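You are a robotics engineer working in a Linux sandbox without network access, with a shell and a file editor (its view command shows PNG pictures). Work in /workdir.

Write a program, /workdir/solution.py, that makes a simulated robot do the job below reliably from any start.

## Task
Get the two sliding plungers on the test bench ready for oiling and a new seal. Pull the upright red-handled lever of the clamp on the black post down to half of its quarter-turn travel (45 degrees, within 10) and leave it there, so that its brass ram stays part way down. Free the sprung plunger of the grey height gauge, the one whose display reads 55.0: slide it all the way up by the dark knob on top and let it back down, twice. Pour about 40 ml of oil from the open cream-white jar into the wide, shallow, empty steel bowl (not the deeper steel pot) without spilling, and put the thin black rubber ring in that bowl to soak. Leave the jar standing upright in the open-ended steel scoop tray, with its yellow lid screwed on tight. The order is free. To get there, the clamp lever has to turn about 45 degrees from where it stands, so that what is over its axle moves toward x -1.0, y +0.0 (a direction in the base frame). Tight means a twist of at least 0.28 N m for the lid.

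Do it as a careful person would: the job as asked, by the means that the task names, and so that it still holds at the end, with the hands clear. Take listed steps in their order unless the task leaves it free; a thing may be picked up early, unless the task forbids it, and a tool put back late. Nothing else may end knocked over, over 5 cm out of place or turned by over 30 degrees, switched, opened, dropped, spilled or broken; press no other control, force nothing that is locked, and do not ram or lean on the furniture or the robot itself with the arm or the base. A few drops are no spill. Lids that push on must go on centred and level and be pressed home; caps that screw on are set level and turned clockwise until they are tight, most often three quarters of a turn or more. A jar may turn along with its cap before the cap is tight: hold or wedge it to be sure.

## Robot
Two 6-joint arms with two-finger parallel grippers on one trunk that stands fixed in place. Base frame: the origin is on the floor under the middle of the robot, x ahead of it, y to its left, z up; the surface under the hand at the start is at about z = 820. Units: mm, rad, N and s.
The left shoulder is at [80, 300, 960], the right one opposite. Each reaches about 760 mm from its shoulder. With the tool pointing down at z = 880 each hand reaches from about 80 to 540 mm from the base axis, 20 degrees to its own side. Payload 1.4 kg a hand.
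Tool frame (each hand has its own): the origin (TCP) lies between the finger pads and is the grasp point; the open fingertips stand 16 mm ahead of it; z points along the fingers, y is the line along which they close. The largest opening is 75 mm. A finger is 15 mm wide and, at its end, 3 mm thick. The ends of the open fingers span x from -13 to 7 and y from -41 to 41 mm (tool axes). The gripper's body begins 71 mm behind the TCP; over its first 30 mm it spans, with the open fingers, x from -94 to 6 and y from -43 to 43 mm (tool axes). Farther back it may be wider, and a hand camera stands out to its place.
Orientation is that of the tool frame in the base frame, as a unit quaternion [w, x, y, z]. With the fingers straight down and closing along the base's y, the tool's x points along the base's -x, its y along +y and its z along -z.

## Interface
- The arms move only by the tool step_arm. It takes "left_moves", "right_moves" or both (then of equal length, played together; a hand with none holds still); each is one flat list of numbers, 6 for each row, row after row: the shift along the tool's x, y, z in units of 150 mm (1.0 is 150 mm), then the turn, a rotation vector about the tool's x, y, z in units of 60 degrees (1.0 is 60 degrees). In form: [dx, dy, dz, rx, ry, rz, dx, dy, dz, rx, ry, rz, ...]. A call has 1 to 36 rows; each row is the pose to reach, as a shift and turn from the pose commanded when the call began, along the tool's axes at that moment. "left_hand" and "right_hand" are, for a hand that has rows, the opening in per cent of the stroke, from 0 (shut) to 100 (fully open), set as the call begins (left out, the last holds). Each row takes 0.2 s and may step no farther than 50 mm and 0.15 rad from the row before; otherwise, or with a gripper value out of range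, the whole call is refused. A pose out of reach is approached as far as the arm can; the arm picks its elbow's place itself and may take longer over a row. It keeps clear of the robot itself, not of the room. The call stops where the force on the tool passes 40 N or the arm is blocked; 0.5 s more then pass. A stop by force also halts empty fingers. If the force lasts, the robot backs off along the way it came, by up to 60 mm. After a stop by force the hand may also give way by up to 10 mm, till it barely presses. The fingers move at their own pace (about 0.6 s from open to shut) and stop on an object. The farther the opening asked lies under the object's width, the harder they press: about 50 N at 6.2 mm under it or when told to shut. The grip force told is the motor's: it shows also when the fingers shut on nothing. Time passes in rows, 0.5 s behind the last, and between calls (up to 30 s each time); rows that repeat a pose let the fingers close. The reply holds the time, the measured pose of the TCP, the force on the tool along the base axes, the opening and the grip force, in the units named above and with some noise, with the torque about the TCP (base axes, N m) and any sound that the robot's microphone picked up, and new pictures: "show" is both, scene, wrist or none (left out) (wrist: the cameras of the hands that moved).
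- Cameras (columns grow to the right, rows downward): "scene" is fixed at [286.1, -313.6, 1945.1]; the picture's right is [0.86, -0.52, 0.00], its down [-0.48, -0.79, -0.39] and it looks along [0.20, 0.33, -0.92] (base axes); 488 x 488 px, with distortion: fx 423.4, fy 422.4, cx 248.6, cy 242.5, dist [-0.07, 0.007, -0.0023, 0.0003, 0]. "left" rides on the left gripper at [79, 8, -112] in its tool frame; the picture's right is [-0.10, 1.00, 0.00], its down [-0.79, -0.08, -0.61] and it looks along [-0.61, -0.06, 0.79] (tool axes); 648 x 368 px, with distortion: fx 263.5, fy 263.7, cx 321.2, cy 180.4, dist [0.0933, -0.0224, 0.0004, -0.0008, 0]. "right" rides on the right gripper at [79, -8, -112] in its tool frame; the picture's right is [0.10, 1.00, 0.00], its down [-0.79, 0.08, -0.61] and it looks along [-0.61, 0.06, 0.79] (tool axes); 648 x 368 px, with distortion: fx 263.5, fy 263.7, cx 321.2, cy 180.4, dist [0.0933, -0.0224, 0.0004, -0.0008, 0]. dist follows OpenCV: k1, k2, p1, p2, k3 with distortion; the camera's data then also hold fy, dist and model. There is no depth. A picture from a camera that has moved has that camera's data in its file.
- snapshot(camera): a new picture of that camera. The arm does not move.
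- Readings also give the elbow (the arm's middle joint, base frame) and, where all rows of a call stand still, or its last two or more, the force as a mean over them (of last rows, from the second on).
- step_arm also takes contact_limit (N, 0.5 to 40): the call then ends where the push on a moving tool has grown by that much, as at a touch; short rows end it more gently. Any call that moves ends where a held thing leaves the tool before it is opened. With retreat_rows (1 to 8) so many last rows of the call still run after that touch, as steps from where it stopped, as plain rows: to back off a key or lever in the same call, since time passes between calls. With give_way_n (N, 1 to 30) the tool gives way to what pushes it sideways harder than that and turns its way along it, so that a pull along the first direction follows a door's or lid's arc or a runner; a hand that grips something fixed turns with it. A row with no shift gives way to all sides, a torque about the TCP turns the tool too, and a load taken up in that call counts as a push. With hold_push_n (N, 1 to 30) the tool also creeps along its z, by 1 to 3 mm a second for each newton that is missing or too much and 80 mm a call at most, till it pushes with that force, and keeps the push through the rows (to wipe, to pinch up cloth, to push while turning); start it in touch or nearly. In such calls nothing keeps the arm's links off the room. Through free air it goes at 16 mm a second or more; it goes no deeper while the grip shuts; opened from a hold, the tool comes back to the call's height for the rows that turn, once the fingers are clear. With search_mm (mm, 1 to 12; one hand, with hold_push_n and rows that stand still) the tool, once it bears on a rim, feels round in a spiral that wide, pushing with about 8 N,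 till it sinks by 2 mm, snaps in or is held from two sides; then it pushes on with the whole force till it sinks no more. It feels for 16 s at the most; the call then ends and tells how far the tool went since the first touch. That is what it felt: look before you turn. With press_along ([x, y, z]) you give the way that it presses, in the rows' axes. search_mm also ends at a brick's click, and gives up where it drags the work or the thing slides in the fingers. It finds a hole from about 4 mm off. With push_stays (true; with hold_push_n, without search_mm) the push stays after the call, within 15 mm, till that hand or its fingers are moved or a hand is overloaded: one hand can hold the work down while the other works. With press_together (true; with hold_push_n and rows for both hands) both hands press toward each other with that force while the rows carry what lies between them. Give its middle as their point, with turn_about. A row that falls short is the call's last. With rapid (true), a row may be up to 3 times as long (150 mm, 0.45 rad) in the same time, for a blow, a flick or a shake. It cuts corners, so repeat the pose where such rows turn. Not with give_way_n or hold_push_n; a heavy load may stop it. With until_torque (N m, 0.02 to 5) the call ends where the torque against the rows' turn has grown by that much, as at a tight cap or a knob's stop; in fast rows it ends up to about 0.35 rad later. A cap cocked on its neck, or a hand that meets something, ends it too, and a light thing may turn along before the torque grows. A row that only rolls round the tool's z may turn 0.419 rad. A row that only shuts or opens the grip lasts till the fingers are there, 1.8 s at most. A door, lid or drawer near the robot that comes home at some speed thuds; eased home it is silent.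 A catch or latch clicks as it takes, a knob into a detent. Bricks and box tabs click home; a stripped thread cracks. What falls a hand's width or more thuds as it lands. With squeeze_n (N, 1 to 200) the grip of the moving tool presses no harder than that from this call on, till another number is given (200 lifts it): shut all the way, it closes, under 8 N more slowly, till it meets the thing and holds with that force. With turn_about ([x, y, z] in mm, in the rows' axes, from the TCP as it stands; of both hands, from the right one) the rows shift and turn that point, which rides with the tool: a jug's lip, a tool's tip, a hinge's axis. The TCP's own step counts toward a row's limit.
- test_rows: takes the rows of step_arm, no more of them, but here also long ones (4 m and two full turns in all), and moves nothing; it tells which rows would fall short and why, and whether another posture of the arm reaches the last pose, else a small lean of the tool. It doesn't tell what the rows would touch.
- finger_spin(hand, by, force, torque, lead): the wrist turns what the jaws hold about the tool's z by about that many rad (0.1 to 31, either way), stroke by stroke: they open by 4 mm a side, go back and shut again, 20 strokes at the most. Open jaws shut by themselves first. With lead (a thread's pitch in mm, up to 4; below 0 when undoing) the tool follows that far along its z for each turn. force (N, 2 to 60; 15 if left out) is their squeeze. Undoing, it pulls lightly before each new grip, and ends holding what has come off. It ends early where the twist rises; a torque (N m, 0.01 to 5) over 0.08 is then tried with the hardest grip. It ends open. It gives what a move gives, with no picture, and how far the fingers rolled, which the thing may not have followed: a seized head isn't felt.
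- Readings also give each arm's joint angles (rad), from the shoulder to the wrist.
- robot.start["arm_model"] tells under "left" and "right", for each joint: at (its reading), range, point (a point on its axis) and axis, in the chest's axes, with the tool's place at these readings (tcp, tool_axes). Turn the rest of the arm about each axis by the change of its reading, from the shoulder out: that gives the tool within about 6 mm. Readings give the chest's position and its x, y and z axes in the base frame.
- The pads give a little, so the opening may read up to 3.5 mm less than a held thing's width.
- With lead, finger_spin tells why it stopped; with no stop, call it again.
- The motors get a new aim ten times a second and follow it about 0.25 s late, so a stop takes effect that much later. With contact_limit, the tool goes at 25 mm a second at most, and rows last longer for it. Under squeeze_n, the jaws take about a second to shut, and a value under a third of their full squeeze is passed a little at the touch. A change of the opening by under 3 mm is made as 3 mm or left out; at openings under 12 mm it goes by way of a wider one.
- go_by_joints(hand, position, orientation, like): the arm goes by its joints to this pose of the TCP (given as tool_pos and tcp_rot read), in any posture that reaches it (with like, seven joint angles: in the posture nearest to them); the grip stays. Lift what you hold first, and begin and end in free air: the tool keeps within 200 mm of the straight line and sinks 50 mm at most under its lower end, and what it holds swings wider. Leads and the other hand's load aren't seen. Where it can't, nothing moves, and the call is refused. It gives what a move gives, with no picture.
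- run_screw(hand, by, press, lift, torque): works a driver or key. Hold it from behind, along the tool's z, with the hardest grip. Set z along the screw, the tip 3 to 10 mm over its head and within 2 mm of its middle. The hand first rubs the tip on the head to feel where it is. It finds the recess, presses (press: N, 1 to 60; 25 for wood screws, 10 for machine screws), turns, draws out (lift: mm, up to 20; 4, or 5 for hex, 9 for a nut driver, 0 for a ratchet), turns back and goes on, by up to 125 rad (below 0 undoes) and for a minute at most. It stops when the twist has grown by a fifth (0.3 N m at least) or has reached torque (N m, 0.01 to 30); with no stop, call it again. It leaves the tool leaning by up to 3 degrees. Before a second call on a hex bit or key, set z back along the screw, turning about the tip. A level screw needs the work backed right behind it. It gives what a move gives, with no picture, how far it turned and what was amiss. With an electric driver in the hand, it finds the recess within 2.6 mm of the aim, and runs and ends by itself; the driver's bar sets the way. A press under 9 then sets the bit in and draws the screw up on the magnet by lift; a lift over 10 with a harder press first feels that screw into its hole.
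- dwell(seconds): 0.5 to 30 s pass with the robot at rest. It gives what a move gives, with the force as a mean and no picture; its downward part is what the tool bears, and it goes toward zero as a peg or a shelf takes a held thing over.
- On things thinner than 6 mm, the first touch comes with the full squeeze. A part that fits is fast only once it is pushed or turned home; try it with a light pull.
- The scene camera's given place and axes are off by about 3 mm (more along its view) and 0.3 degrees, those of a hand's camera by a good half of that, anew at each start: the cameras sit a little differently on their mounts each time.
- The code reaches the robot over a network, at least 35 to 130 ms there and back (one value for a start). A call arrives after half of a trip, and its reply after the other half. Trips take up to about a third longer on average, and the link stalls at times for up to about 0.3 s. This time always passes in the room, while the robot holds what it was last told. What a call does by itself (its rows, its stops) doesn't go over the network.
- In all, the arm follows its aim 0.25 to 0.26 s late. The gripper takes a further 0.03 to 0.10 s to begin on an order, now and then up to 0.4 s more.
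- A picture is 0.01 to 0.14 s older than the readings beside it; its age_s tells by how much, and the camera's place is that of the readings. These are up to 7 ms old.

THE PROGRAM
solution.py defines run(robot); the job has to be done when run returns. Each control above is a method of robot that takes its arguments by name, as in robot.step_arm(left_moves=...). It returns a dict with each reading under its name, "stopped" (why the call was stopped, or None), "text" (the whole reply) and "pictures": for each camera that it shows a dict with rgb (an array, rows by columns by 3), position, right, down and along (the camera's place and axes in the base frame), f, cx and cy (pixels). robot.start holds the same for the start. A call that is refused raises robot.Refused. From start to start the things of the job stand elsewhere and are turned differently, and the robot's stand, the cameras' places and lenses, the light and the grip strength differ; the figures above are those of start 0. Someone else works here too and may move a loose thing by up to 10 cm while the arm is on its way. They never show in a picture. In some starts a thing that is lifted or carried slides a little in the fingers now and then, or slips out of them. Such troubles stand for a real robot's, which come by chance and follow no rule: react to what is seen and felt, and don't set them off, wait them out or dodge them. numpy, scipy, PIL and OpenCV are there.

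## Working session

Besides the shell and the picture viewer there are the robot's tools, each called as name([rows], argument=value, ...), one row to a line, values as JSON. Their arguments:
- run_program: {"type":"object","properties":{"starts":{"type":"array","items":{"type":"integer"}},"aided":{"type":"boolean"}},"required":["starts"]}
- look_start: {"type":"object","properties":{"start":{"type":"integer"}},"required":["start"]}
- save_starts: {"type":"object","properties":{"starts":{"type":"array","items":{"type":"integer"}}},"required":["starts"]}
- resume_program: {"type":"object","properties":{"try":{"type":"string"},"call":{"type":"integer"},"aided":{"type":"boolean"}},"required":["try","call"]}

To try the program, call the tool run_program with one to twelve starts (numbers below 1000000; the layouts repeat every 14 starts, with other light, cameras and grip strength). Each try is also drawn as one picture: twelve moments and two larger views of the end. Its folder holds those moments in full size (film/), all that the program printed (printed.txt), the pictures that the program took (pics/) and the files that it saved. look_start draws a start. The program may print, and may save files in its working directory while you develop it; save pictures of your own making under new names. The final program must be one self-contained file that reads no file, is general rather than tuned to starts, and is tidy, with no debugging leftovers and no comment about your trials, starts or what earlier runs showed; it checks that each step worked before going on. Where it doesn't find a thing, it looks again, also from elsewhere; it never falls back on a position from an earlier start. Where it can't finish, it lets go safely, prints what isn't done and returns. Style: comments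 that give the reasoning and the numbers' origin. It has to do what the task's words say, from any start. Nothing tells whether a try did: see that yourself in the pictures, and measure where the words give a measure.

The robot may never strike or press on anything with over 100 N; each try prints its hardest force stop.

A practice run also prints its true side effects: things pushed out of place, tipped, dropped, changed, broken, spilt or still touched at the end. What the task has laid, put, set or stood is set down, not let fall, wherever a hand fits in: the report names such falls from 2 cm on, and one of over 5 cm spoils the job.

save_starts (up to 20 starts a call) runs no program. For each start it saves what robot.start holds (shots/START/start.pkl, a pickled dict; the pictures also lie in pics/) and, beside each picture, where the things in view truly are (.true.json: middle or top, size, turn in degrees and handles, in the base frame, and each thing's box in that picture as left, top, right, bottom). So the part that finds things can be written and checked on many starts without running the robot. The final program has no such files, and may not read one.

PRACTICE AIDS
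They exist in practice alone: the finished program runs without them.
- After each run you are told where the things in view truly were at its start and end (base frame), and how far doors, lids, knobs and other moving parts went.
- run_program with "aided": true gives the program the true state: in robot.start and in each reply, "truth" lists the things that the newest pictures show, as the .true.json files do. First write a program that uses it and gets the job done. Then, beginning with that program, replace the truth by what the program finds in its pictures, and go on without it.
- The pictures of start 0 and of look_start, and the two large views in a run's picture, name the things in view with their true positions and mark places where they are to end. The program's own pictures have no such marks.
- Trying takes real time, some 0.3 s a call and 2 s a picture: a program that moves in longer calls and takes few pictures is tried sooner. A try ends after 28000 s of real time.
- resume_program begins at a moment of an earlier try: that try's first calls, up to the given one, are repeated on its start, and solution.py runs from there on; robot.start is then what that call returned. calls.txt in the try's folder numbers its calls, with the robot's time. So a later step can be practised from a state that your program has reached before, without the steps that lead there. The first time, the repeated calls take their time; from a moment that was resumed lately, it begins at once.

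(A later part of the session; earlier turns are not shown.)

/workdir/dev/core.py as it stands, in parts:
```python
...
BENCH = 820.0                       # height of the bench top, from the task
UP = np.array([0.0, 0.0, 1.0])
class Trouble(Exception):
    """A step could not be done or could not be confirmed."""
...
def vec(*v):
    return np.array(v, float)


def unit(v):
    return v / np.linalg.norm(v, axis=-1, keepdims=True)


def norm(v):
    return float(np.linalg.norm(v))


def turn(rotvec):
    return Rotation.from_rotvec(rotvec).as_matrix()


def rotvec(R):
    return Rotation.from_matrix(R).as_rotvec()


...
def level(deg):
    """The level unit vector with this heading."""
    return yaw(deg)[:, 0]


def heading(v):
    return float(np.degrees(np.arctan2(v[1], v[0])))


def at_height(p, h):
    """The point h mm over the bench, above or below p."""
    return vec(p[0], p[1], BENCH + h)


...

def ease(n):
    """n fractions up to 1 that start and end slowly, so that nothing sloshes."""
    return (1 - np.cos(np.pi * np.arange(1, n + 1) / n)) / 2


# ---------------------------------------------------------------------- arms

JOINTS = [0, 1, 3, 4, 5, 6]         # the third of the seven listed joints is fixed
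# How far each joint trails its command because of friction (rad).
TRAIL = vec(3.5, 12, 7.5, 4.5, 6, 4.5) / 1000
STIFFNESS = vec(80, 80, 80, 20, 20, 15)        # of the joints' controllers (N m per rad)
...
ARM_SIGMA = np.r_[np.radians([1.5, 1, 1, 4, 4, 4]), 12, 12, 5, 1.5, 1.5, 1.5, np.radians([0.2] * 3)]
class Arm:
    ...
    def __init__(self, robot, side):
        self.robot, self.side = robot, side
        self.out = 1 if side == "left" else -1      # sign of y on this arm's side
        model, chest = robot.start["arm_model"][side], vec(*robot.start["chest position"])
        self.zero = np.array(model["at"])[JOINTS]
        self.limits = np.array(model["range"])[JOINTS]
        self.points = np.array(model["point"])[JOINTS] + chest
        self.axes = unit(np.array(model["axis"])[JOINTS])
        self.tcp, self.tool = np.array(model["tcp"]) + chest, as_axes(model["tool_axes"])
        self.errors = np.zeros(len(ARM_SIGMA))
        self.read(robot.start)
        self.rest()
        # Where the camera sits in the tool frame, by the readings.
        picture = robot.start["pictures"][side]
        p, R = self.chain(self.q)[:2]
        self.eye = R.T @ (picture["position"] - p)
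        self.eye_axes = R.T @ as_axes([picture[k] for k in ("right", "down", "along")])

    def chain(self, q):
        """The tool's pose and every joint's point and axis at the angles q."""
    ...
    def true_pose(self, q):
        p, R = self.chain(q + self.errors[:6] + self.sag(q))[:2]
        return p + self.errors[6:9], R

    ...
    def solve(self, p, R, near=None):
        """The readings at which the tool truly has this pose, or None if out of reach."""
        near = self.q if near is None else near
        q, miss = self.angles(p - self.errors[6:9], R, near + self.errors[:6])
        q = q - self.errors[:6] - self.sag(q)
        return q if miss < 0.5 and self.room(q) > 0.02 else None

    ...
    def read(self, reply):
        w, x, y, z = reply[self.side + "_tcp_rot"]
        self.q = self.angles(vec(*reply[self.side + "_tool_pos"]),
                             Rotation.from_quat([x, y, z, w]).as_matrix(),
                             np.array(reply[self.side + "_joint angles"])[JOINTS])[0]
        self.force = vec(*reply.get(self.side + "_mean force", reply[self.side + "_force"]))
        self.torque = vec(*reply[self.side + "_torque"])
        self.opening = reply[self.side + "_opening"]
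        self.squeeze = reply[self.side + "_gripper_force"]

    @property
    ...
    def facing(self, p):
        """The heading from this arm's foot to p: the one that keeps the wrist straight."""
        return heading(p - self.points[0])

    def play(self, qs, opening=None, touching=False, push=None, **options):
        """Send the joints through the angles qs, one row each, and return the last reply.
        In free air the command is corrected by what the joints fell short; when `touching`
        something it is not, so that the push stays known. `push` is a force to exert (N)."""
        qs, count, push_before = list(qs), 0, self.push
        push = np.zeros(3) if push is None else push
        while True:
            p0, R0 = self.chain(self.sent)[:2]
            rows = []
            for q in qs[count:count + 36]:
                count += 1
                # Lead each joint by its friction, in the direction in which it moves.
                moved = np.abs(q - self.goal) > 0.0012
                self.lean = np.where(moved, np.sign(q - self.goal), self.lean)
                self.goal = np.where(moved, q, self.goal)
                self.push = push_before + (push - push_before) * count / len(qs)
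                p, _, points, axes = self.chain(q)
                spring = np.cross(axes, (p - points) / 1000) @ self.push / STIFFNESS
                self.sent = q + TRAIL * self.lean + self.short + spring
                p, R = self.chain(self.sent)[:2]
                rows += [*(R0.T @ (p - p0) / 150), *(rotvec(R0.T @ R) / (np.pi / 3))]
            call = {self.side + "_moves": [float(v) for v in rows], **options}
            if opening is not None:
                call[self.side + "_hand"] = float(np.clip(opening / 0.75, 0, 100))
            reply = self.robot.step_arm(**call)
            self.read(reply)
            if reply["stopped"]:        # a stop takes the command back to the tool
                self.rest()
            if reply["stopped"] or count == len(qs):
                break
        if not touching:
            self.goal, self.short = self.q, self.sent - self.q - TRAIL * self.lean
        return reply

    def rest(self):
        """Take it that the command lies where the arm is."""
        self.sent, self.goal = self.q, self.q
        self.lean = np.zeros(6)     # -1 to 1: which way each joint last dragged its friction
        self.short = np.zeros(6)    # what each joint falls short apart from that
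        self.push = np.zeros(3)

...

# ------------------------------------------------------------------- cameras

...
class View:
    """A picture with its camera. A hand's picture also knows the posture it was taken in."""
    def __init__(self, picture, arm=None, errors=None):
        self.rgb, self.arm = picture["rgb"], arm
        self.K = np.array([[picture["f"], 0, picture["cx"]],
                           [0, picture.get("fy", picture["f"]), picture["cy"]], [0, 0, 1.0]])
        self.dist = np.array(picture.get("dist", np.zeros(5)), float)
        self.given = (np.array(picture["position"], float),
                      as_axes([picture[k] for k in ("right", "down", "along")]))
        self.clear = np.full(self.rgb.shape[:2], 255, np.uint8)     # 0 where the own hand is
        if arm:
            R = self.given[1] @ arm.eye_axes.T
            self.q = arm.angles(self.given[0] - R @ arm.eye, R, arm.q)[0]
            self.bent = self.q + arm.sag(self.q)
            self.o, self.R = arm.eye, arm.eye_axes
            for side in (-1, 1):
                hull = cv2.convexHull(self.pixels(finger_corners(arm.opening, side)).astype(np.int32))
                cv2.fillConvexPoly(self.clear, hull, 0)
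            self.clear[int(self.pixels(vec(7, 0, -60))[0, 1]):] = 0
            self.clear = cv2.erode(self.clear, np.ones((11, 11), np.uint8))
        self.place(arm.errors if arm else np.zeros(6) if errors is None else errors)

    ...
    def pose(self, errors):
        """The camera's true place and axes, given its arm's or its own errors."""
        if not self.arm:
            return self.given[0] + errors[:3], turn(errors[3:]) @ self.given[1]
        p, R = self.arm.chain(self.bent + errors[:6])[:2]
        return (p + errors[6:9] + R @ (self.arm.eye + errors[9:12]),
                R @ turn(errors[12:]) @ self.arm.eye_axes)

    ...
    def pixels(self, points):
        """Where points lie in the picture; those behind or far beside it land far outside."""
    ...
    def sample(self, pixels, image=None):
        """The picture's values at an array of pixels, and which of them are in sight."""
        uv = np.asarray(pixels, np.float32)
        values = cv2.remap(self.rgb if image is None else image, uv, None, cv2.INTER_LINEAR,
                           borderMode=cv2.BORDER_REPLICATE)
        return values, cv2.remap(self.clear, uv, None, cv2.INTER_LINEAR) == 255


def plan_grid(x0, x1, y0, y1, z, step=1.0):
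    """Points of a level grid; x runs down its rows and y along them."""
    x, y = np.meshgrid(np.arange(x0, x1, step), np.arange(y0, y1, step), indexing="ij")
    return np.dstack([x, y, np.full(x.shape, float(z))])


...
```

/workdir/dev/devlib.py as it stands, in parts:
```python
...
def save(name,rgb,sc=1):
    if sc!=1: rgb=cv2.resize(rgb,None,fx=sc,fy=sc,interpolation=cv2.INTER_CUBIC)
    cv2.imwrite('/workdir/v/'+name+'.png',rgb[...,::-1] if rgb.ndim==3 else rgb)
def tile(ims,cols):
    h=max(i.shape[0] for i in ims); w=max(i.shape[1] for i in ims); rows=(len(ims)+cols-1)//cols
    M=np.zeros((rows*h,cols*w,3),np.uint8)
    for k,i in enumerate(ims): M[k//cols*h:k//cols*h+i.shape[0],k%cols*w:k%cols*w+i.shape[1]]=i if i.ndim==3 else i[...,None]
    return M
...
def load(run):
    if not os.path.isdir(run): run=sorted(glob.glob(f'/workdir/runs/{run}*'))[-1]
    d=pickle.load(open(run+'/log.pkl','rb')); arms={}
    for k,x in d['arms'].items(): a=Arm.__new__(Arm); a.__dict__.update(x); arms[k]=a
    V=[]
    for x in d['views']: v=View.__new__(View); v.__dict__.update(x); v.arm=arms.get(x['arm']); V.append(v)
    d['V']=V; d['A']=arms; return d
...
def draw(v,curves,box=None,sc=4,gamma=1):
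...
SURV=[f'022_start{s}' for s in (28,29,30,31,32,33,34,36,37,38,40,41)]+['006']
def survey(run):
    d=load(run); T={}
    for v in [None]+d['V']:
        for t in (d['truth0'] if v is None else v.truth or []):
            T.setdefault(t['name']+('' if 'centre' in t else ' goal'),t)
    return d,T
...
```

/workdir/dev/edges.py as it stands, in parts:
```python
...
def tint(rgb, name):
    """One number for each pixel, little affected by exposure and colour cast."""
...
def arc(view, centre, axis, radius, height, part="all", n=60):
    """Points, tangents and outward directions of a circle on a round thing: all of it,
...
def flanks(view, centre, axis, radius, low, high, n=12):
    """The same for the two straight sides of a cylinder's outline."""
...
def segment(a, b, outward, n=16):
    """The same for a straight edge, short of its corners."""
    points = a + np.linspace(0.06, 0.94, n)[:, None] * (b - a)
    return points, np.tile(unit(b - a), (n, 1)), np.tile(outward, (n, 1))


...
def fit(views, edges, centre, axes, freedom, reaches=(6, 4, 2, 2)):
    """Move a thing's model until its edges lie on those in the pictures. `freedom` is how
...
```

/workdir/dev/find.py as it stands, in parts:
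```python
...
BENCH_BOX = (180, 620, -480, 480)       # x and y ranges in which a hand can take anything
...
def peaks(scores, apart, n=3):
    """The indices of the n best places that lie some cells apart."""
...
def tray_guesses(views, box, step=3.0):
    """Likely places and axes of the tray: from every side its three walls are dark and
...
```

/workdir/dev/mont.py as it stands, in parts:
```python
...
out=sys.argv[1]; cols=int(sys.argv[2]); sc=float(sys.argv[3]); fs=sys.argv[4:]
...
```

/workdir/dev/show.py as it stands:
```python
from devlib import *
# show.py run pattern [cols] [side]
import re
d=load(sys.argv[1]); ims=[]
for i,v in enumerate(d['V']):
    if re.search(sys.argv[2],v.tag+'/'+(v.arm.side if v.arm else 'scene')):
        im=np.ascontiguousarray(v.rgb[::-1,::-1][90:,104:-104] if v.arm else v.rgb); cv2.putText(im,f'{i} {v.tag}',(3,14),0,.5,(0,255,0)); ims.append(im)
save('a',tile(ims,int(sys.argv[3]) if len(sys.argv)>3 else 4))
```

View /workdir/v/b.png

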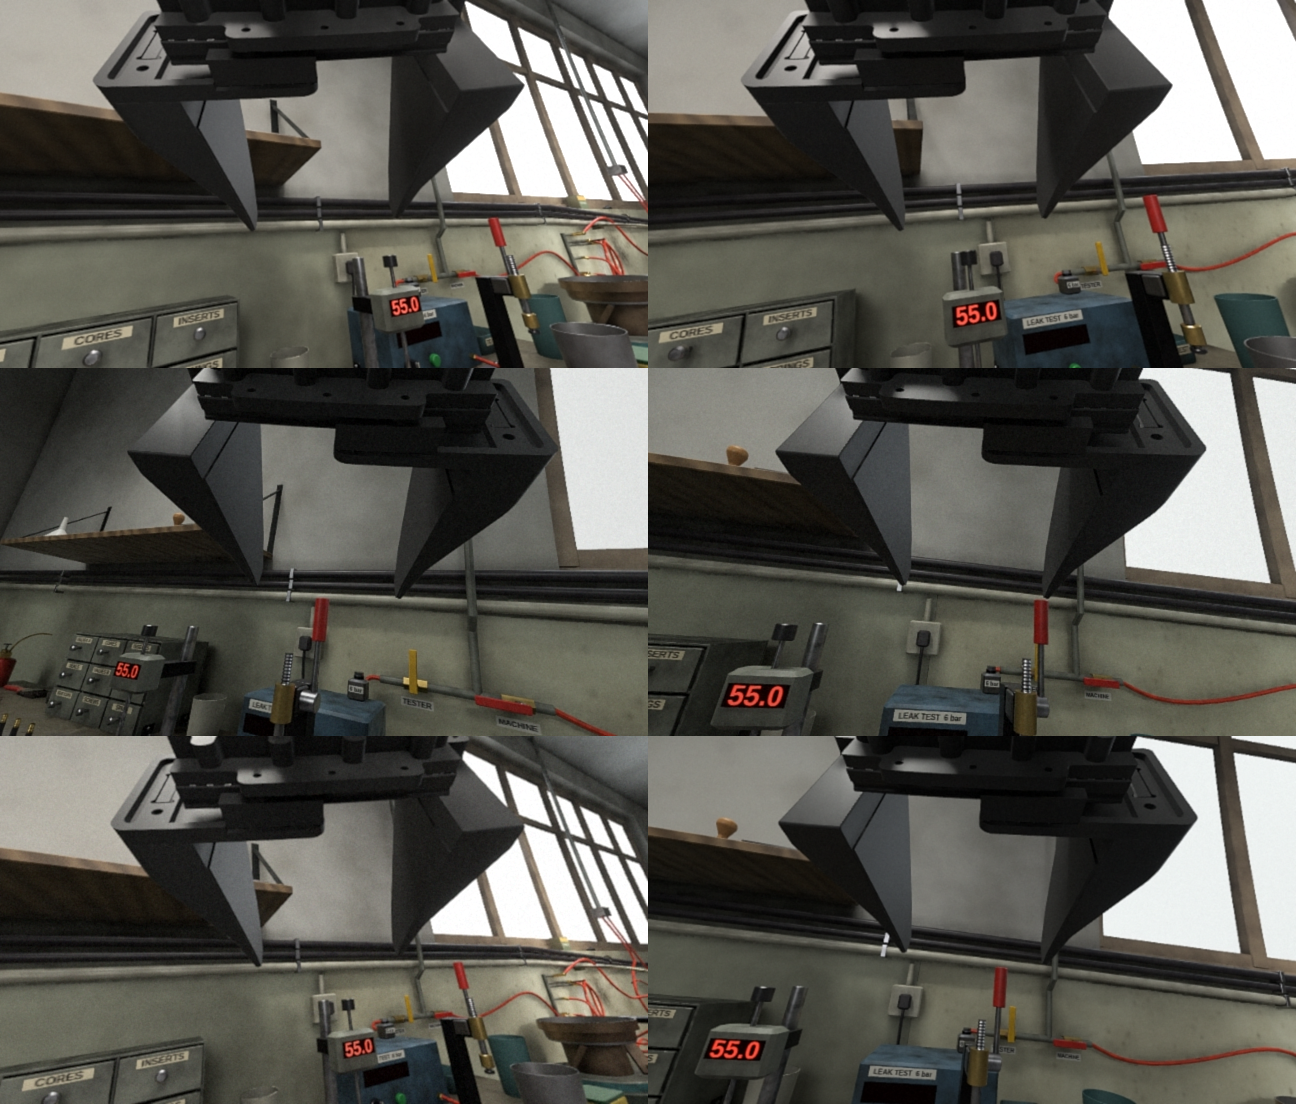

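View /workdir/v/a.png

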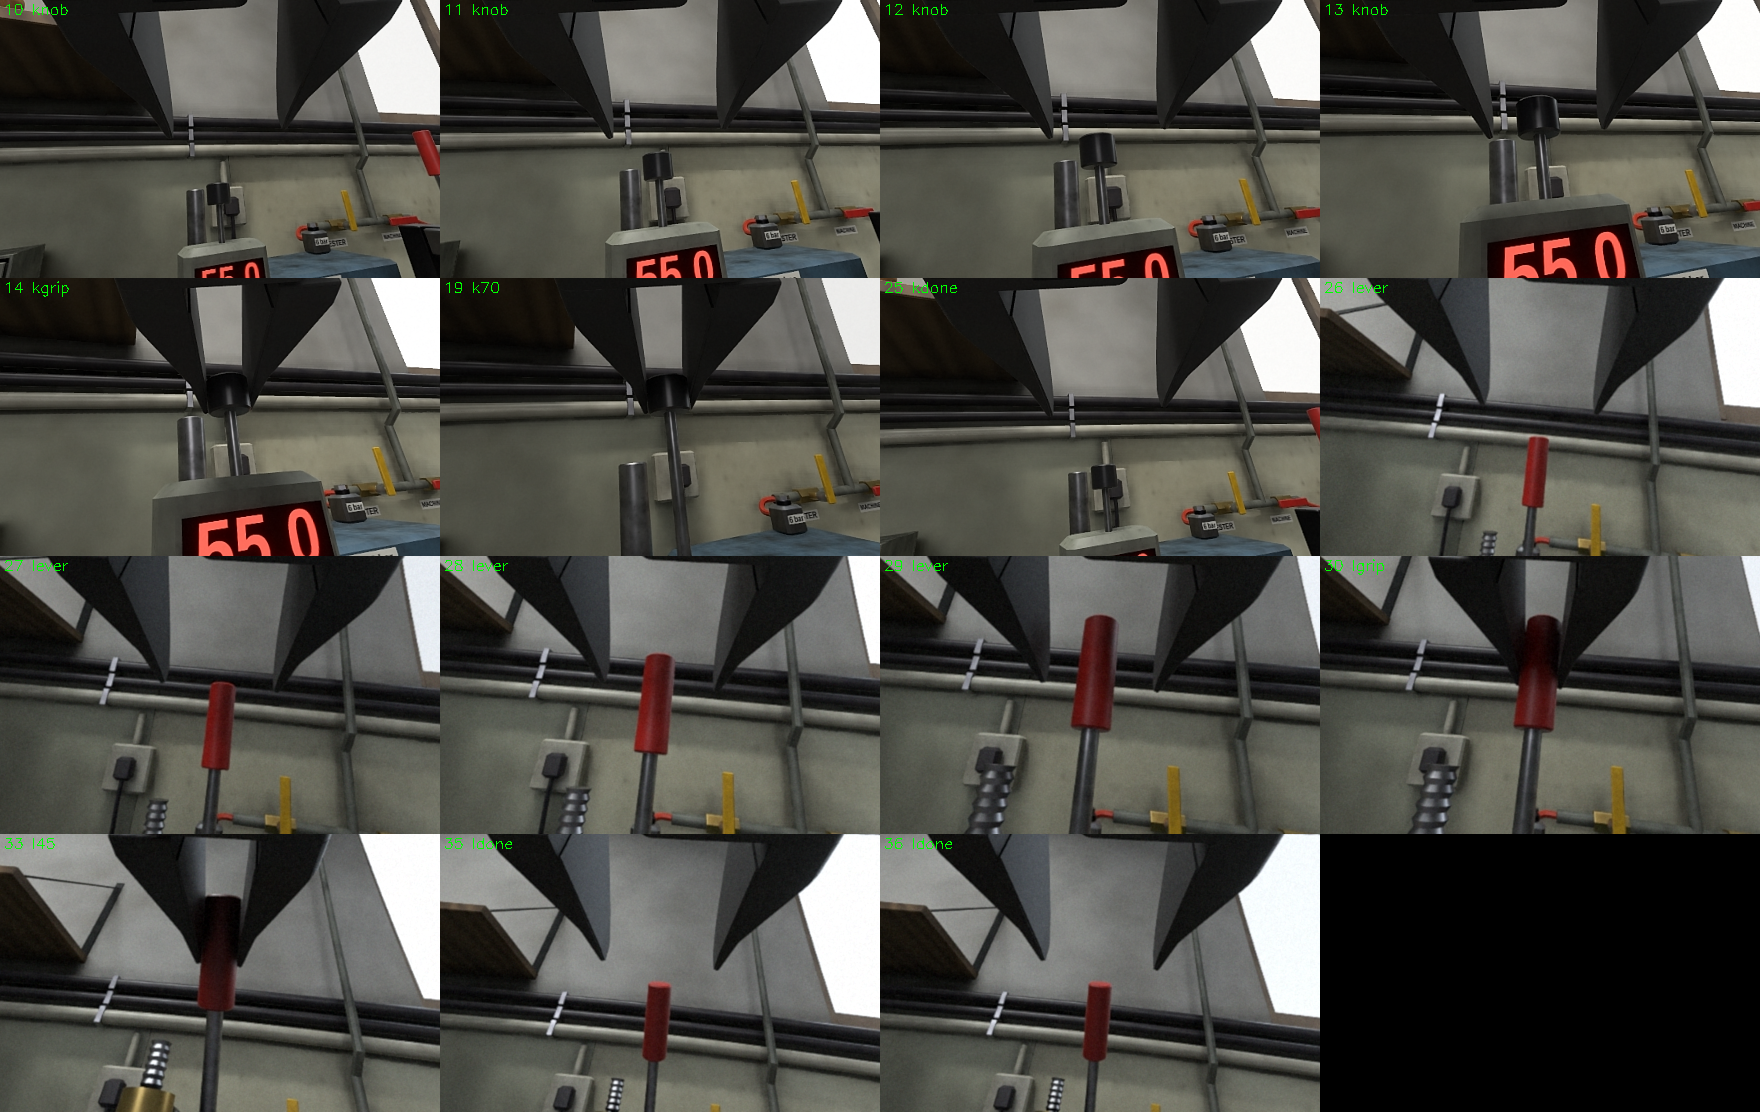

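```bash
cd /workdir/dev; cat > t24.py <<'E'
from devlib import *
def red_spot(views, low, high, width):
    scores = []
    for view in views:
        red, seen = 0, True
        for h in np.linspace(low, high, 5):
            grid = plan_grid(540, 800, -450, 450, BENCH + h, 2.5)
            rgb, in_sight = view.sample(view.pixels(grid))
            red, seen = red + np.clip(tint(rgb, "red") - 0.3, 0, 0.6) / 3, seen & in_sight
        scores.append(np.where(seen, cv2.GaussianBlur(red, (0, 0), width / 8), np.nan))
    count = np.isfinite(scores).sum(0)
    score = np.exp(np.nansum(np.log(np.array(scores) + 0.01), axis=0) / np.maximum(count, 1)) * (count >= 3)
    (i, j),(k,l) = peaks(score, 24, 2)
    return at_height(grid[i, j], 0), score[i, j],score[k,l]
for run in SURV[:-1]:
    d,T=survey(run); V=d['V'][17:21]; t=time.time()
    a=red_spot(V,263,313,19); b=red_spot(V,176,191,45)
    print(run[-2:],(a[0]-T['clamp lever']['handles'][0])[:2],'%.2f %.2f'%a[1:],(b[0]-T['gauge lifting knob']['handles'][0])[:2],'%.2f %.2f'%b[1:],'%.1f'%(time.time()-t))
E
python t24.py
cat > t25.py <<'E'
from devlib import *
d=load('008'); V=d['V']; ims=[]
def wall(v,foot,up):
    away=unit(foot-v.o-((foot-v.o)@up)*up); side=np.cross(up,away)
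    h=np.arange(66,5,-.25)[:,None,None]; t=np.radians(np.arange(-60,60,.5))[None,:,None]
    return foot+h*up+31.5*(np.cos(t)*away+np.sin(t)*side)
for i in (6,7,10,11):
    v=V[i]; c=vec(313,-3,820) if i<8 else vec(312,1.5,821) if i==10 else v.arm.true_pose(v.q)[0]-41*UP
    c,ax,sh,n=fit([v],jar_edges,c,np.eye(3),vec(5,5,2,2,2,.01)); print(c,sh)
    G=wall(v,c,ax[:,2]); im=v.sample(v.pixels(G))[0]; im=np.clip(im*(110/im[40:120,80:160].mean()),0,255).astype(np.uint8)
    for k in range(10,66,10): im[int((66-k)*4),:12]=(0,255,0); cv2.putText(im,str(k),(12,int((66-k)*4)+4),0,.4,(0,255,0))
    uv=v.pixels(c+88*UP)[0].astype(int); cr=v.rgb[max(0,uv[1]-80):uv[1]+80,uv[0]-80:uv[0]+80][::-1,::-1]
    ims+= [cv2.resize(im,None,fx=1.8,fy=1.8),cv2.resize((255*(cr/255)**.6).astype(np.uint8),None,fx=2.7,fy=2.7,interpolation=cv2.INTER_CUBIC)]
save('a',tile(ims[::2]+ims[1::2],4))
E
python t25.py
```

```text
28 [2.  1.5] 0.86 0.12 [-7.5  2.5] 0.78 0.10 0.1
29 [-10.5   1.5] 0.88 0.08 [-20.    2.5] 0.76 0.14 0.1
30 [-0.5  6.5] 0.86 0.07 [-15.    7.5] 0.73 0.12 0.1
31 [-0.5  4. ] 0.84 0.10 [-12.5   2.5] 0.77 0.13 0.1
32 [-0.5  1.5] 0.87 0.10 [-12.5   2.5] 0.77 0.14 0.1
33 [-3.  4.] 0.88 0.08 [-15.    2.5] 0.76 0.14 0.1
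34 [-0.5  6.5] 0.86 0.07 [-12.5   7.5] 0.74 0.14 0.1
36 [-3. -6.] 0.81 0.09 [-12.5  -5. ] 0.78 0.14 0.1
37 [-0.5  1.5] 0.85 0.07 [-12.5   2.5] 0.76 0.13 0.1
38 [-3.  4.] 0.89 0.13 [-12.5   2.5] 0.77 0.10 0.1
40 [2.  6.5] 0.83 0.07 [-10.   5.] 0.73 0.15 0.1
41 [2. 4.] 0.84 0.08 [-12.5   5. ] 0.76 0.14 0.1
[311.52  -2.09 820.59] 0.8845845460891724
[311.3   -1.81 821.22] 0.8003037571907043
[312.88   0.77 819.19] 0.7364413142204285
[313.17   0.53 896.57] 0.8206820487976074
```

View /workdir/v/a.png

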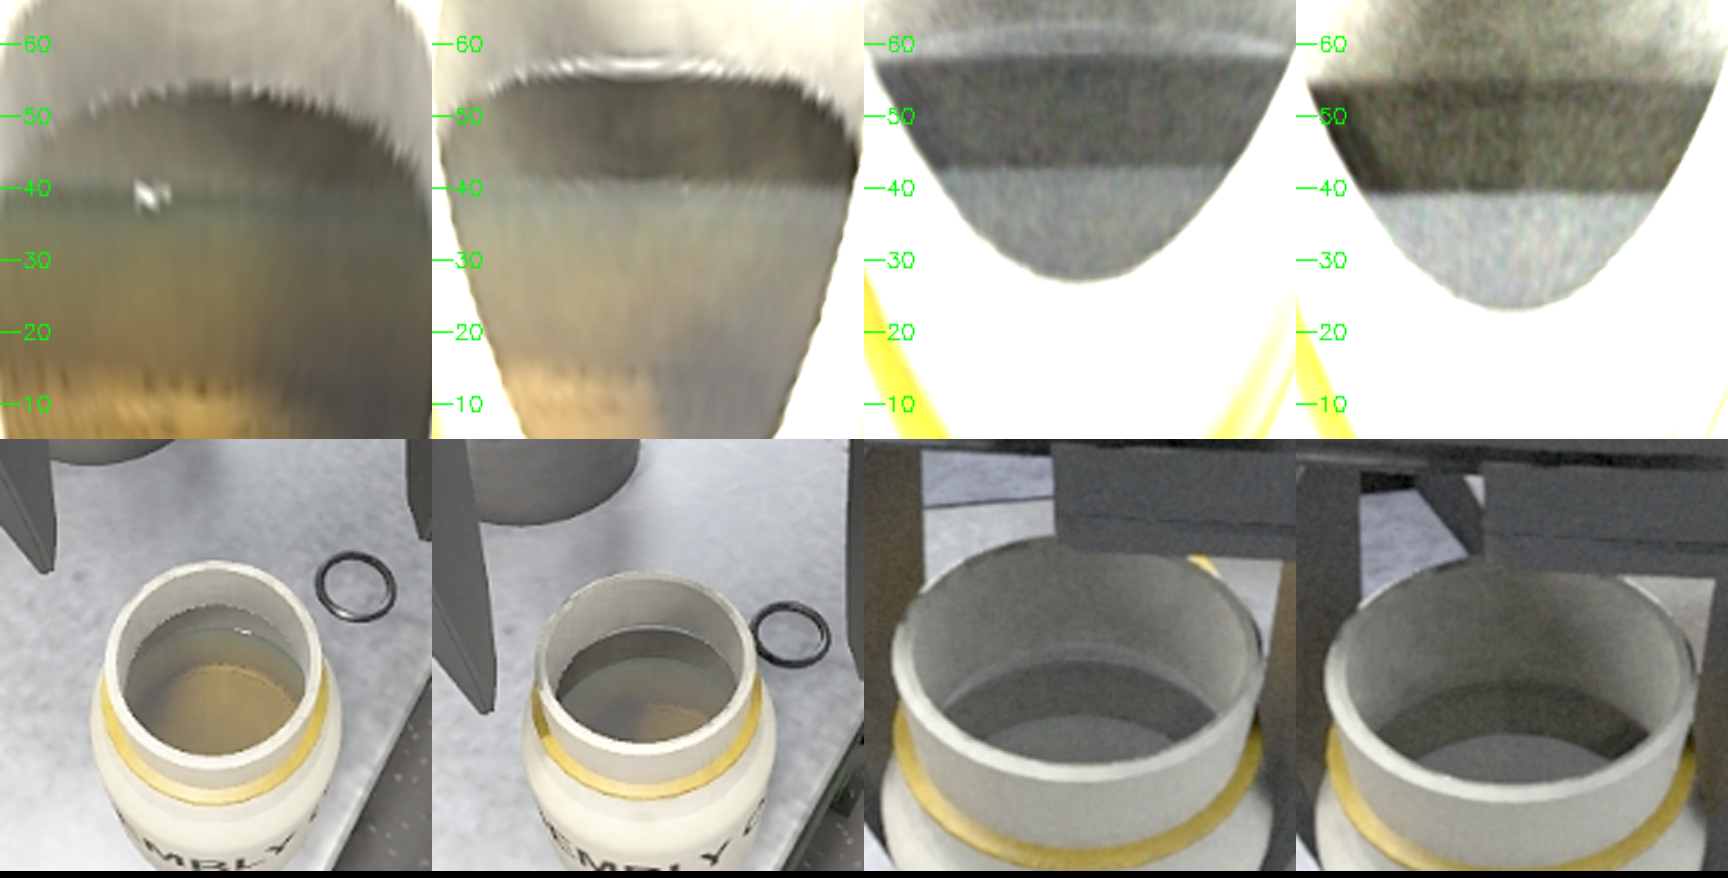

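```bash
cd /workdir/dev; python show.py 008 '^tilt(35|50|65|80)/' 4; grep -E "tL|side|TAP" /workdir/runs/021_start7/out.txt | cut -c1-110 | awk 'NR<14 || NR%2==0' | head -34; python - <<'E'
from devlib import *
for run in SURV[:-1]:
    d=load(run); T0={t['name']:t for t in d['truth0'] if 'centre' in t}
    for v in d['V']:
        for t in v.truth or []:
            if t['name'] in T0 and 'size' in t and 'centre' in t and 'valve' not in t['name'] and 'cap' not in t['name'] and norm(vec(*t['centre'])-T0[t['name']]['centre'])>3: print(run,t['name'],t['centre'],T0[t['name']]['centre'])
    print(run,d['calls'][-1][2].get('time'),end=' ')
E
```

```text
TAP (0, 0) [ 3.31 -0.99 79.68] [0.9 0.8 5.6] (([327.0, 11.0, 907.0], -94.0, 0), ([327.0, 11.0, 864.0], -140.0,
side [ 0.32 -6.53 -1.33] [ 0.   -0.03  0.01] 0.7376713156700134 88 [ 0.84  1.23 -1.54]
side [ 0.05 -0.61 -0.56] [-0.   -0.03  0.01] 0.6106259226799011 85 [-0.41  0.67 -1.11]
      R [-1.48 -2.55  0.25] tL 0.09 tR -0.03 -70.5
      R [-1.86 -2.86  0.36] tL 0.13 tR -0.08 -45.4
      R [-1.51 -2.48  0.18] tL 0.13 tR -0.01 -20.6
      R [-1.76 -2.08  0.12] tL 0.11 tR -0.02 4.3
      R [-1.84 -2.11  0.01] tL 0.13 tR -0.09 16.2
      R [-1.2  -2.41 -0.21] tL 0.15 tR -0.08 28.2
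      R [-1.7  -2.21  0.4 ] tL 0.09 tR -0.03 40.4
      R [-1.82 -2.29 -0.3 ] tL 0.20 tR -0.13 52.0
      R [-1.57 -2.14  0.  ] tL 0.39 tR -0.32 62.9
      R [-1.65 -1.81  0.17] tL 0.39 tR -0.36 64.7
      R [-1.88 -2.28 -0.12] tL 0.49 tR -0.37 66.4
      R [-2.03 -1.97  0.21] tL 0.55 tR -0.41 69.9
      R [-2.28 -1.92 -0.14] tL 0.57 tR -0.49 73.6
      R [-1.64 -1.84 -0.4 ] tL 0.57 tR -0.49 77.7
      R [-2.69 -1.15 -0.42] tL 1.00 tR -0.86 79.6
      R [-3.07 -0.91 -0.71] tL 1.27 tR -1.10 81.9
      R [-2.74 -0.49 -0.61] tL 1.46 tR -1.25 85.1
      R [-2.52 -1.37 -0.47] tL 0.62 tR -0.69 92.9
      R [-2.45 -0.45 -1.  ] tL 1.04 tR -0.93 94.8
022_start28 79.9 022_start29 83.0 022_start30 78.9 022_start31 80.6 022_start32 79.7 022_start33 84.1 022_start34 79.4 022_start36 80.5 022_start37 78.5 022_start38 82.3 022_start40 81.4 022_start41 79.2 
```

View /workdir/v/a.png

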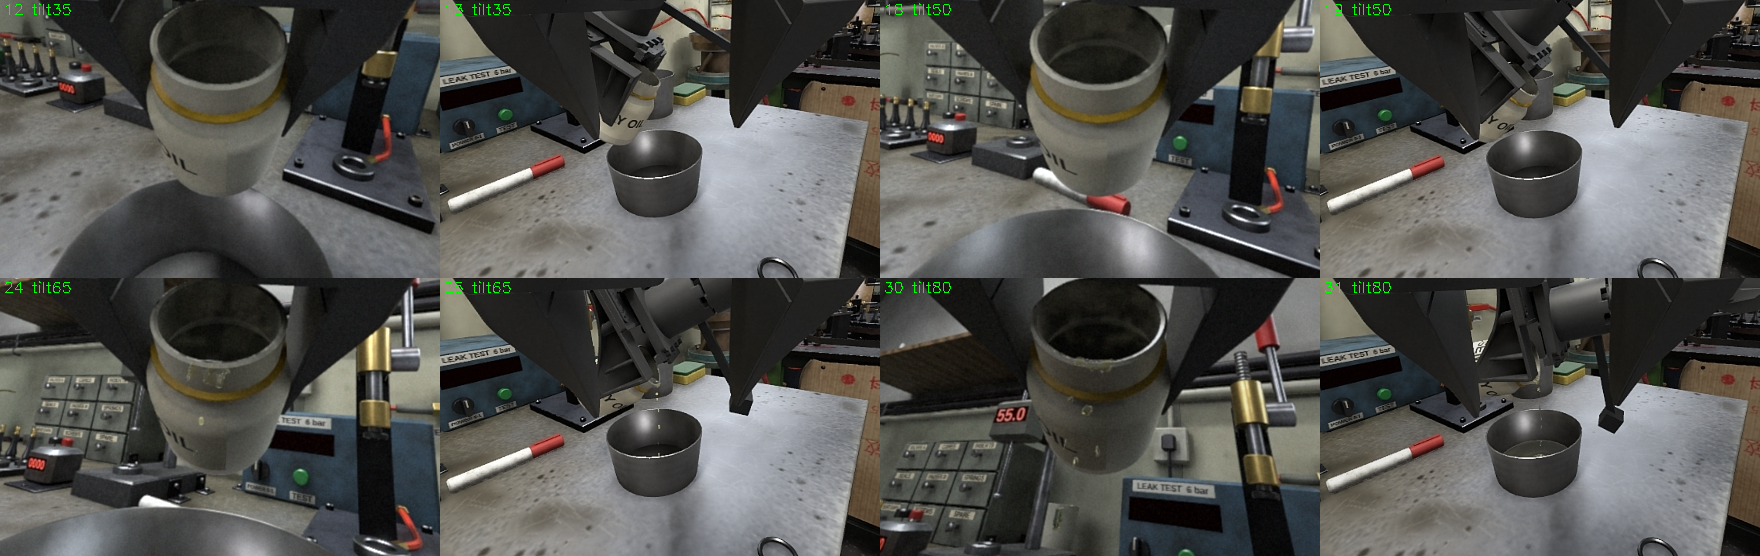

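```bash
cd /workdir/dev; mkdir -p old; cp core.py edges.py models.py find.py survey.py spy.py devlib.py old/; mv e[0-9]*.py t[0-9].py t1[0-9].py t2[01].py sfm*.py cam.py mont.py base0.py old/
python - <<'E'
s=open('core.py').read()
a=s.index('    def play(self'); b=s.index('# ------------------------------------------------------------------- cameras')
new='''    def play(self, qs, opening=None, touching=False, push=None, **options):
        """Send the joints through the angles qs, one row each. In free air the command is
        corrected by what the joints fell short; when `touching` something it is not, so
        that the push stays known. `push` is a force to exert (N)."""
        pushes = np.linspace(self.push, np.zeros(3) if push is None else push, len(qs) + 1)[1:]
        if opening is not None:
            options[self.side + "_hand"] = float(np.clip(100 * opening / WIDE, 0, 100))
        for first in range(0, len(qs), 36):
            p0, R0 = self.chain(self.sent)[:2]
            rows, goal, lean = [], self.goal, self.lean
            for q, push in zip(qs[first:first + 36], pushes[first:]):
                # Lead each joint by its friction, in the direction in which it moves.
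                moved = np.abs(q - goal) > 0.0012
                lean, goal = np.where(moved, np.sign(q - goal), lean), np.where(moved, q, goal)
                p, _, points, axes = self.chain(q)
                spring = np.cross(axes, (p - points) / 1000) @ push / STIFFNESS
                sent = q + TRAIL * lean + self.short + spring
                p, R = self.chain(sent)[:2]
                rows += [*(R0.T @ (p - p0) / 150), *(rotvec(R0.T @ R) / (np.pi / 3))]
            try:
                reply = self.robot.step_arm(**{self.side + "_moves": [float(v) for v in rows]}, **options)
            except self.robot.Refused as why:
                raise Trouble(f"a move of the {self.side} hand was refused: {why}") from None
            self.sent, self.goal, self.lean, self.push = sent, goal, lean, push
            self.read(reply)
            self.other.read(reply)
            if reply["stopped"]:
                self.rest()         # a stop takes the command back to the tool
                raise Trouble(reply["stopped"].split(";")[0])
        if not touching:
            self.goal, self.short = self.q, self.sent - self.q - TRAIL * self.lean

    def rest(self):
        """Take it that the command lies where the arm is."""
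        self.sent, self.goal = self.q, self.q
        self.lean = np.zeros(6)     # -1 to 1: which way each joint last dragged its friction
        self.short = np.zeros(6)    # what each joint falls short apart from that
        self.push = np.zeros(3)

    def nearest(self, p, R, near=None, most=40):
        """The angles for a pose. Where it is too far, the fingers are swung outward by up
        to `most` degrees, which brings the wrist nearer to the shoulder."""
        for deg in range(0, most + 1, 2):
            q = self.solve(p, turn(-np.radians(deg) * level(self.facing(p) + 90)) @ R, near)
            if q is not None:
                return q
        raise Trouble(f"the {self.side} hand cannot reach {np.round(p)}")

    def sweep(self, keys, step=35.0):
        """Rows that lead through these angles by at most `step` mm and 6 degrees each."""
        qs = []
        for start, end in zip([self.goal] + keys, keys):
            poses = [self.chain(q)[:2] for q in np.linspace(start, end, 5)]
            worst = max(max(norm(b[0] - a[0]) / step, norm(rotvec(a[1].T @ b[1])) / 0.105)
                        for a, b in zip(poses, poses[1:]))
            qs += list(np.linspace(start, end, max(1, int(np.ceil(4 * worst - 0.1))) + 1)[1:])
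        return qs

    def follow(self, poses, step=25.0, most=0, hold=0, **options):
        """Move the tool through these poses, and stay at the last for `hold` rows."""
        keys = [self.goal]
        for p, R in poses:
            keys.append(self.nearest(p, R, keys[-1], most))
        self.play(self.sweep(keys[1:], step) + keys[-1:] * hold, **options)

    def between(self, p, R, step):
        """Poses on the straight way to this one. They take their axes from the joints' own
        way there, so that the wrist never tries to roll through its stop."""
        end, (p0, R0) = self.nearest(p, R), self.true_pose(self.goal)
        n = int(np.ceil(max(norm(p - p0) / step, np.abs(end - self.goal)[3:].max() / 0.3, 1)))
        return [(p0 + f * (p - p0), self.true_pose(self.goal + f * (end - self.goal))[1])
                for f in np.linspace(0, 1, n + 1)[1:]]

    def line(self, p, R=None, step=25.0, **options):
        """Move the tool straight to a pose; without R it keeps its axes."""
        R = self.true_pose(self.goal)[1] if R is None else R
        self.follow(self.between(p, R, step), step, most=40, **options)

    def grip(self, opening, squeeze=200):
        """Open or shut the fingers where the hand is, and wait for them."""
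        self.play([self.goal] * 6, opening, touching=True, squeeze_n=squeeze)

    def look(self):
        """A new picture from this hand's camera."""
        return View(self.robot.snapshot(camera=self.side)["pictures"][self.side], self)


'''
s=s[:a]+new+s[b:]
s=s.replace('''        near = self.q if near is None else near
        q, miss''','''        near = self.zero if near is None else near
        q, miss''')
s=s.replace('''        self.errors = np.zeros(len(ARM_SIGMA))
''','''        self.errors = np.zeros(len(ARM_SIGMA))
        self.other, self.load = None, None          # the other arm, and what this one holds
''')
s=s.replace('''        self.squeeze = reply[self.side + "_gripper_force"]
''','')
s=s.replace('''JOINTS = [0, 1, 3, 4, 5, 6]''','''WIDE = 75.0                         # the fingers' largest opening
JOINTS = [0, 1, 3, 4, 5, 6]''')
a=s.index('def ease(n)'); b=s.index('# ---------------------------------------------------------------------- arms')
s=s[:a]+'''def align(a, b):
    """The smallest turn that takes the direction a to b."""
    axis = np.cross(a, b)
    return turn(axis / (norm(axis) + 1e-9) * np.arctan2(norm(axis), a @ b))


'''+s[b:]
s=s.replace('''        """Mask""" ''','')
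s=s.replace('''            self.clear = cv2.erode''','''            self.clear = cv2.erode''')
open('core.py','w').write(s)
E
cat > models.py <<'E'

# --------------------------------------------------------- the things' shapes
# All sizes are in mm, measured in the hand cameras' pictures; heights count from the foot.

JAR_R, JAR_H = 34.0, 88.0
NECK_R, MOUTH_R, NECK_LOW = 25.9, 23.4, 68.2      # outside, inside, and where the inside widens
BORE_R, SHOULDER, JAR_FLOOR = 31.5, 54.0, 3.0     # the inside of the jar's straight part
COLLAR_R, COLLAR_H = 28.6, 71.0                   # the yellow ring under the neck
LID_R, LID_H, LID_SEAT = 29.0, 14.5, 77.0         # the last is its lower edge when screwed on
BOWL_R, BOWL_H, BOWL_FLOOR = 60.0, 54.0, 2.0
RING_R, RING_H = 13.9, 3.5
KNOB_R, KNOB_H, KNOB_AT = 10.5, 18.0, 249.0       # the last is its middle's height at rest
GRIP_R, GRIP_L, LEVER_L, AXLE_AT = 9.5, 60.0, 105.0, 183.0      # LEVER_L: axle to mid-grip
# The tray's floor, from one corner of its open end round to the other, about the place
# where the jar is to stand; and the height of its walls at these corners.
TRAY = np.array([[-92, -91, 0], [62, -37, 0], [50, 55, 0], [-97, 59, 0]], float)
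TRAY_WALLS = vec(20, 68, 68, 20)


def jar_edges(view, foot, axes):
    up = axes[:, 2]
    sight = view.o - foot - JAR_H * up
    edges = [(flanks(view, foot, up, JAR_R, 10, 46), "grey", "step")]
    if norm(sight) > 1.1 * view.K[0, 0]:    # from afar the rim and the collar are mere lines
        return edges + [(arc(view, foot, up, (NECK_R + MOUTH_R) / 2, JAR_H), "grey", "bright"),
                        (arc(view, foot, up, COLLAR_R - 1, COLLAR_H + 0.7, "near"), "yellow", "bright")]
    edges += [(arc(view, foot, up, COLLAR_R, COLLAR_H, "near"), "yellow", "fall"),
              (arc(view, foot, up, NECK_R, COLLAR_H + 1.9, "near"), "yellow", "rise"),
              (flanks(view, foot, up, NECK_R, 75, 87, 4), "grey", "step")]
    if unit(sight) @ up > 0.2:
        edges += [(arc(view, foot, up, NECK_R, JAR_H, "far"), "grey", "step"),
                  (arc(view, foot, up, MOUTH_R, JAR_H, "near"), "grey", "rise")]
    if unit(sight) @ up > 0.62:
        edges += [(arc(view, foot, up, MOUTH_R, NECK_LOW, "far"), "grey", "rise")]
    return edges


def lid_edges(view, foot, axes):
    up = axes[:, 2]
    return [(arc(view, foot, up, LID_R - 0.5, LID_H, "far"), "yellow", "fall"),
            (arc(view, foot, up, LID_R - 0.5, LID_H, "near"), "grey", "fall"),
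            (arc(view, foot, up, LID_R, 0, "near"), "yellow", "fall")]


def closed_jar_edges(view, foot, axes):
    up = axes[:, 2]
    edges = [(flanks(view, foot, up, JAR_R, 10, 46), "grey", "step"),
             (arc(view, foot, up, COLLAR_R, COLLAR_H, "near"), "yellow", "fall")]
    if (view.o - foot) @ up > LID_SEAT + LID_H + 20:
        return edges + lid_edges(view, foot + LID_SEAT * up, axes)[:2]
    return edges + [(flanks(view, foot, up, LID_R, LID_SEAT + 2, LID_SEAT + LID_H - 2, 4), "yellow", "fall")]


def bowl_edges(view, foot, axes):
    up = axes[:, 2]
    return [(arc(view, foot, up, BOWL_R, BOWL_H), "grey", "step"),
            (arc(view, foot, up, 54, 0, "near"), "grey", "rise")]


def ring_edges(view, foot, axes):
    return [(arc(view, foot, axes[:, 2], RING_R, RING_H / 2, n=36), "grey", "dark")]


def tray_edges(view, foot, axes):
    low = foot + TRAY @ axes.T + UP
    high = low + TRAY_WALLS[:, None] * UP
    return [(segment(c[k], c[k + 1], unit(np.cross(low[k + 1] - low[k], UP))), "grey", "step")
            for c in (low, high) for k in range(3)]


def rod_edges(view, middle, up, radius, length, name, kind):
    """The outline of a short rod: its sides, and the half of each end that stands out."""
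    ends = [arc(view, middle, up, radius, h, "far" if (view.o - middle - h * up) @ up * h > 0 else "near", 24)
            for h in (-length / 2, length / 2)]
    return [(flanks(view, middle, up, radius, 2 - length / 2, length / 2 - 2), name, kind)] + [
        ((points, tangents, np.tile(way * up, (len(points), 1))), name, kind)
        for (points, tangents, _), way in zip(ends, (-1, 1))]


def knob_edges(view, middle, axes):
    return rod_edges(view, middle, axes[:, 2], KNOB_R, KNOB_H, "grey", "rise")


def lever_edges(view, middle, axes):
    return rod_edges(view, middle, axes[:, 2], GRIP_R, GRIP_L, "red", "fall")
E
cat > t30.py <<'E'
from devlib import *
# tray shape fit
ims=[]
for run in SURV[:13]:
    d,T=survey(run); V=d['V'][:17]
    foot,ax,sc=tray_guesses(V,BENCH_BOX)[0]
    near=sorted([v for v in V if v.arm],key=lambda v:-(v.sample(v.pixels(foot+TRAY@ax.T)[None])[1].sum()-norm(v.o-foot)/1000))[:4]
    f,a,sh,n=fit(near,tray_edges,foot,ax,vec(10,10,2,.01,.01,5),(10,6,4,2,2))
    c=vec(*T['steel scoop tray goal']['top']); y=T['steel scoop tray']['yaw']-12.5
    print(run[-2:],(foot-c)[:2],(f-c),'%.1f'%((heading(a[:,0])-y+180)%360-180),'%.2f'%sh,n)
    if len(ims)<8:
        for v in near[:2]: ims.append(draw(v,[e[0][0] for e in tray_edges(v,f,a)],box=(100,0,548,300),sc=1,gamma=.7))
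save('a',tile(ims,4))
E
python t30.py
```

```text
28 [3. 1.] [ 2.33 -0.47 -1.85] 0.8 0.59 354
29 [ 4. -2.] [-4.94 -2.59 -1.79] 1.0 0.66 266
30 [-1.  8.] [-3.89  5.34 -3.14] 1.3 0.59 328
31 [12.  3.] [-1.37  3.55 -1.43] 1.3 0.59 326
32 [ 3. -1.] [-1.75  2.7  -0.29] 0.8 0.42 354
33 [1. 3.] [-5.93  4.84 -0.33] -0.2 0.52 336
34 [5. 7.] [ 2.66  6.18 -4.41] 0.7 0.64 332
36 [ 9. -3.] [ 0.78 -1.61 -4.2 ] 0.7 0.41 319
37 [6. 2.] [-2.2   1.53 -0.08] 0.6 0.57 329
38 [1. 0.] [-1.48 -0.18  0.05] 1.0 0.42 299
40 [4. 4.] [0.4  5.42 1.77] 1.0 0.45 355
41 [8. 5.] [-2.15  5.53 -2.29] 0.9 0.56 340
06 [4. 5.] [-1.73  1.82  0.12] 1.6 0.54 309
```

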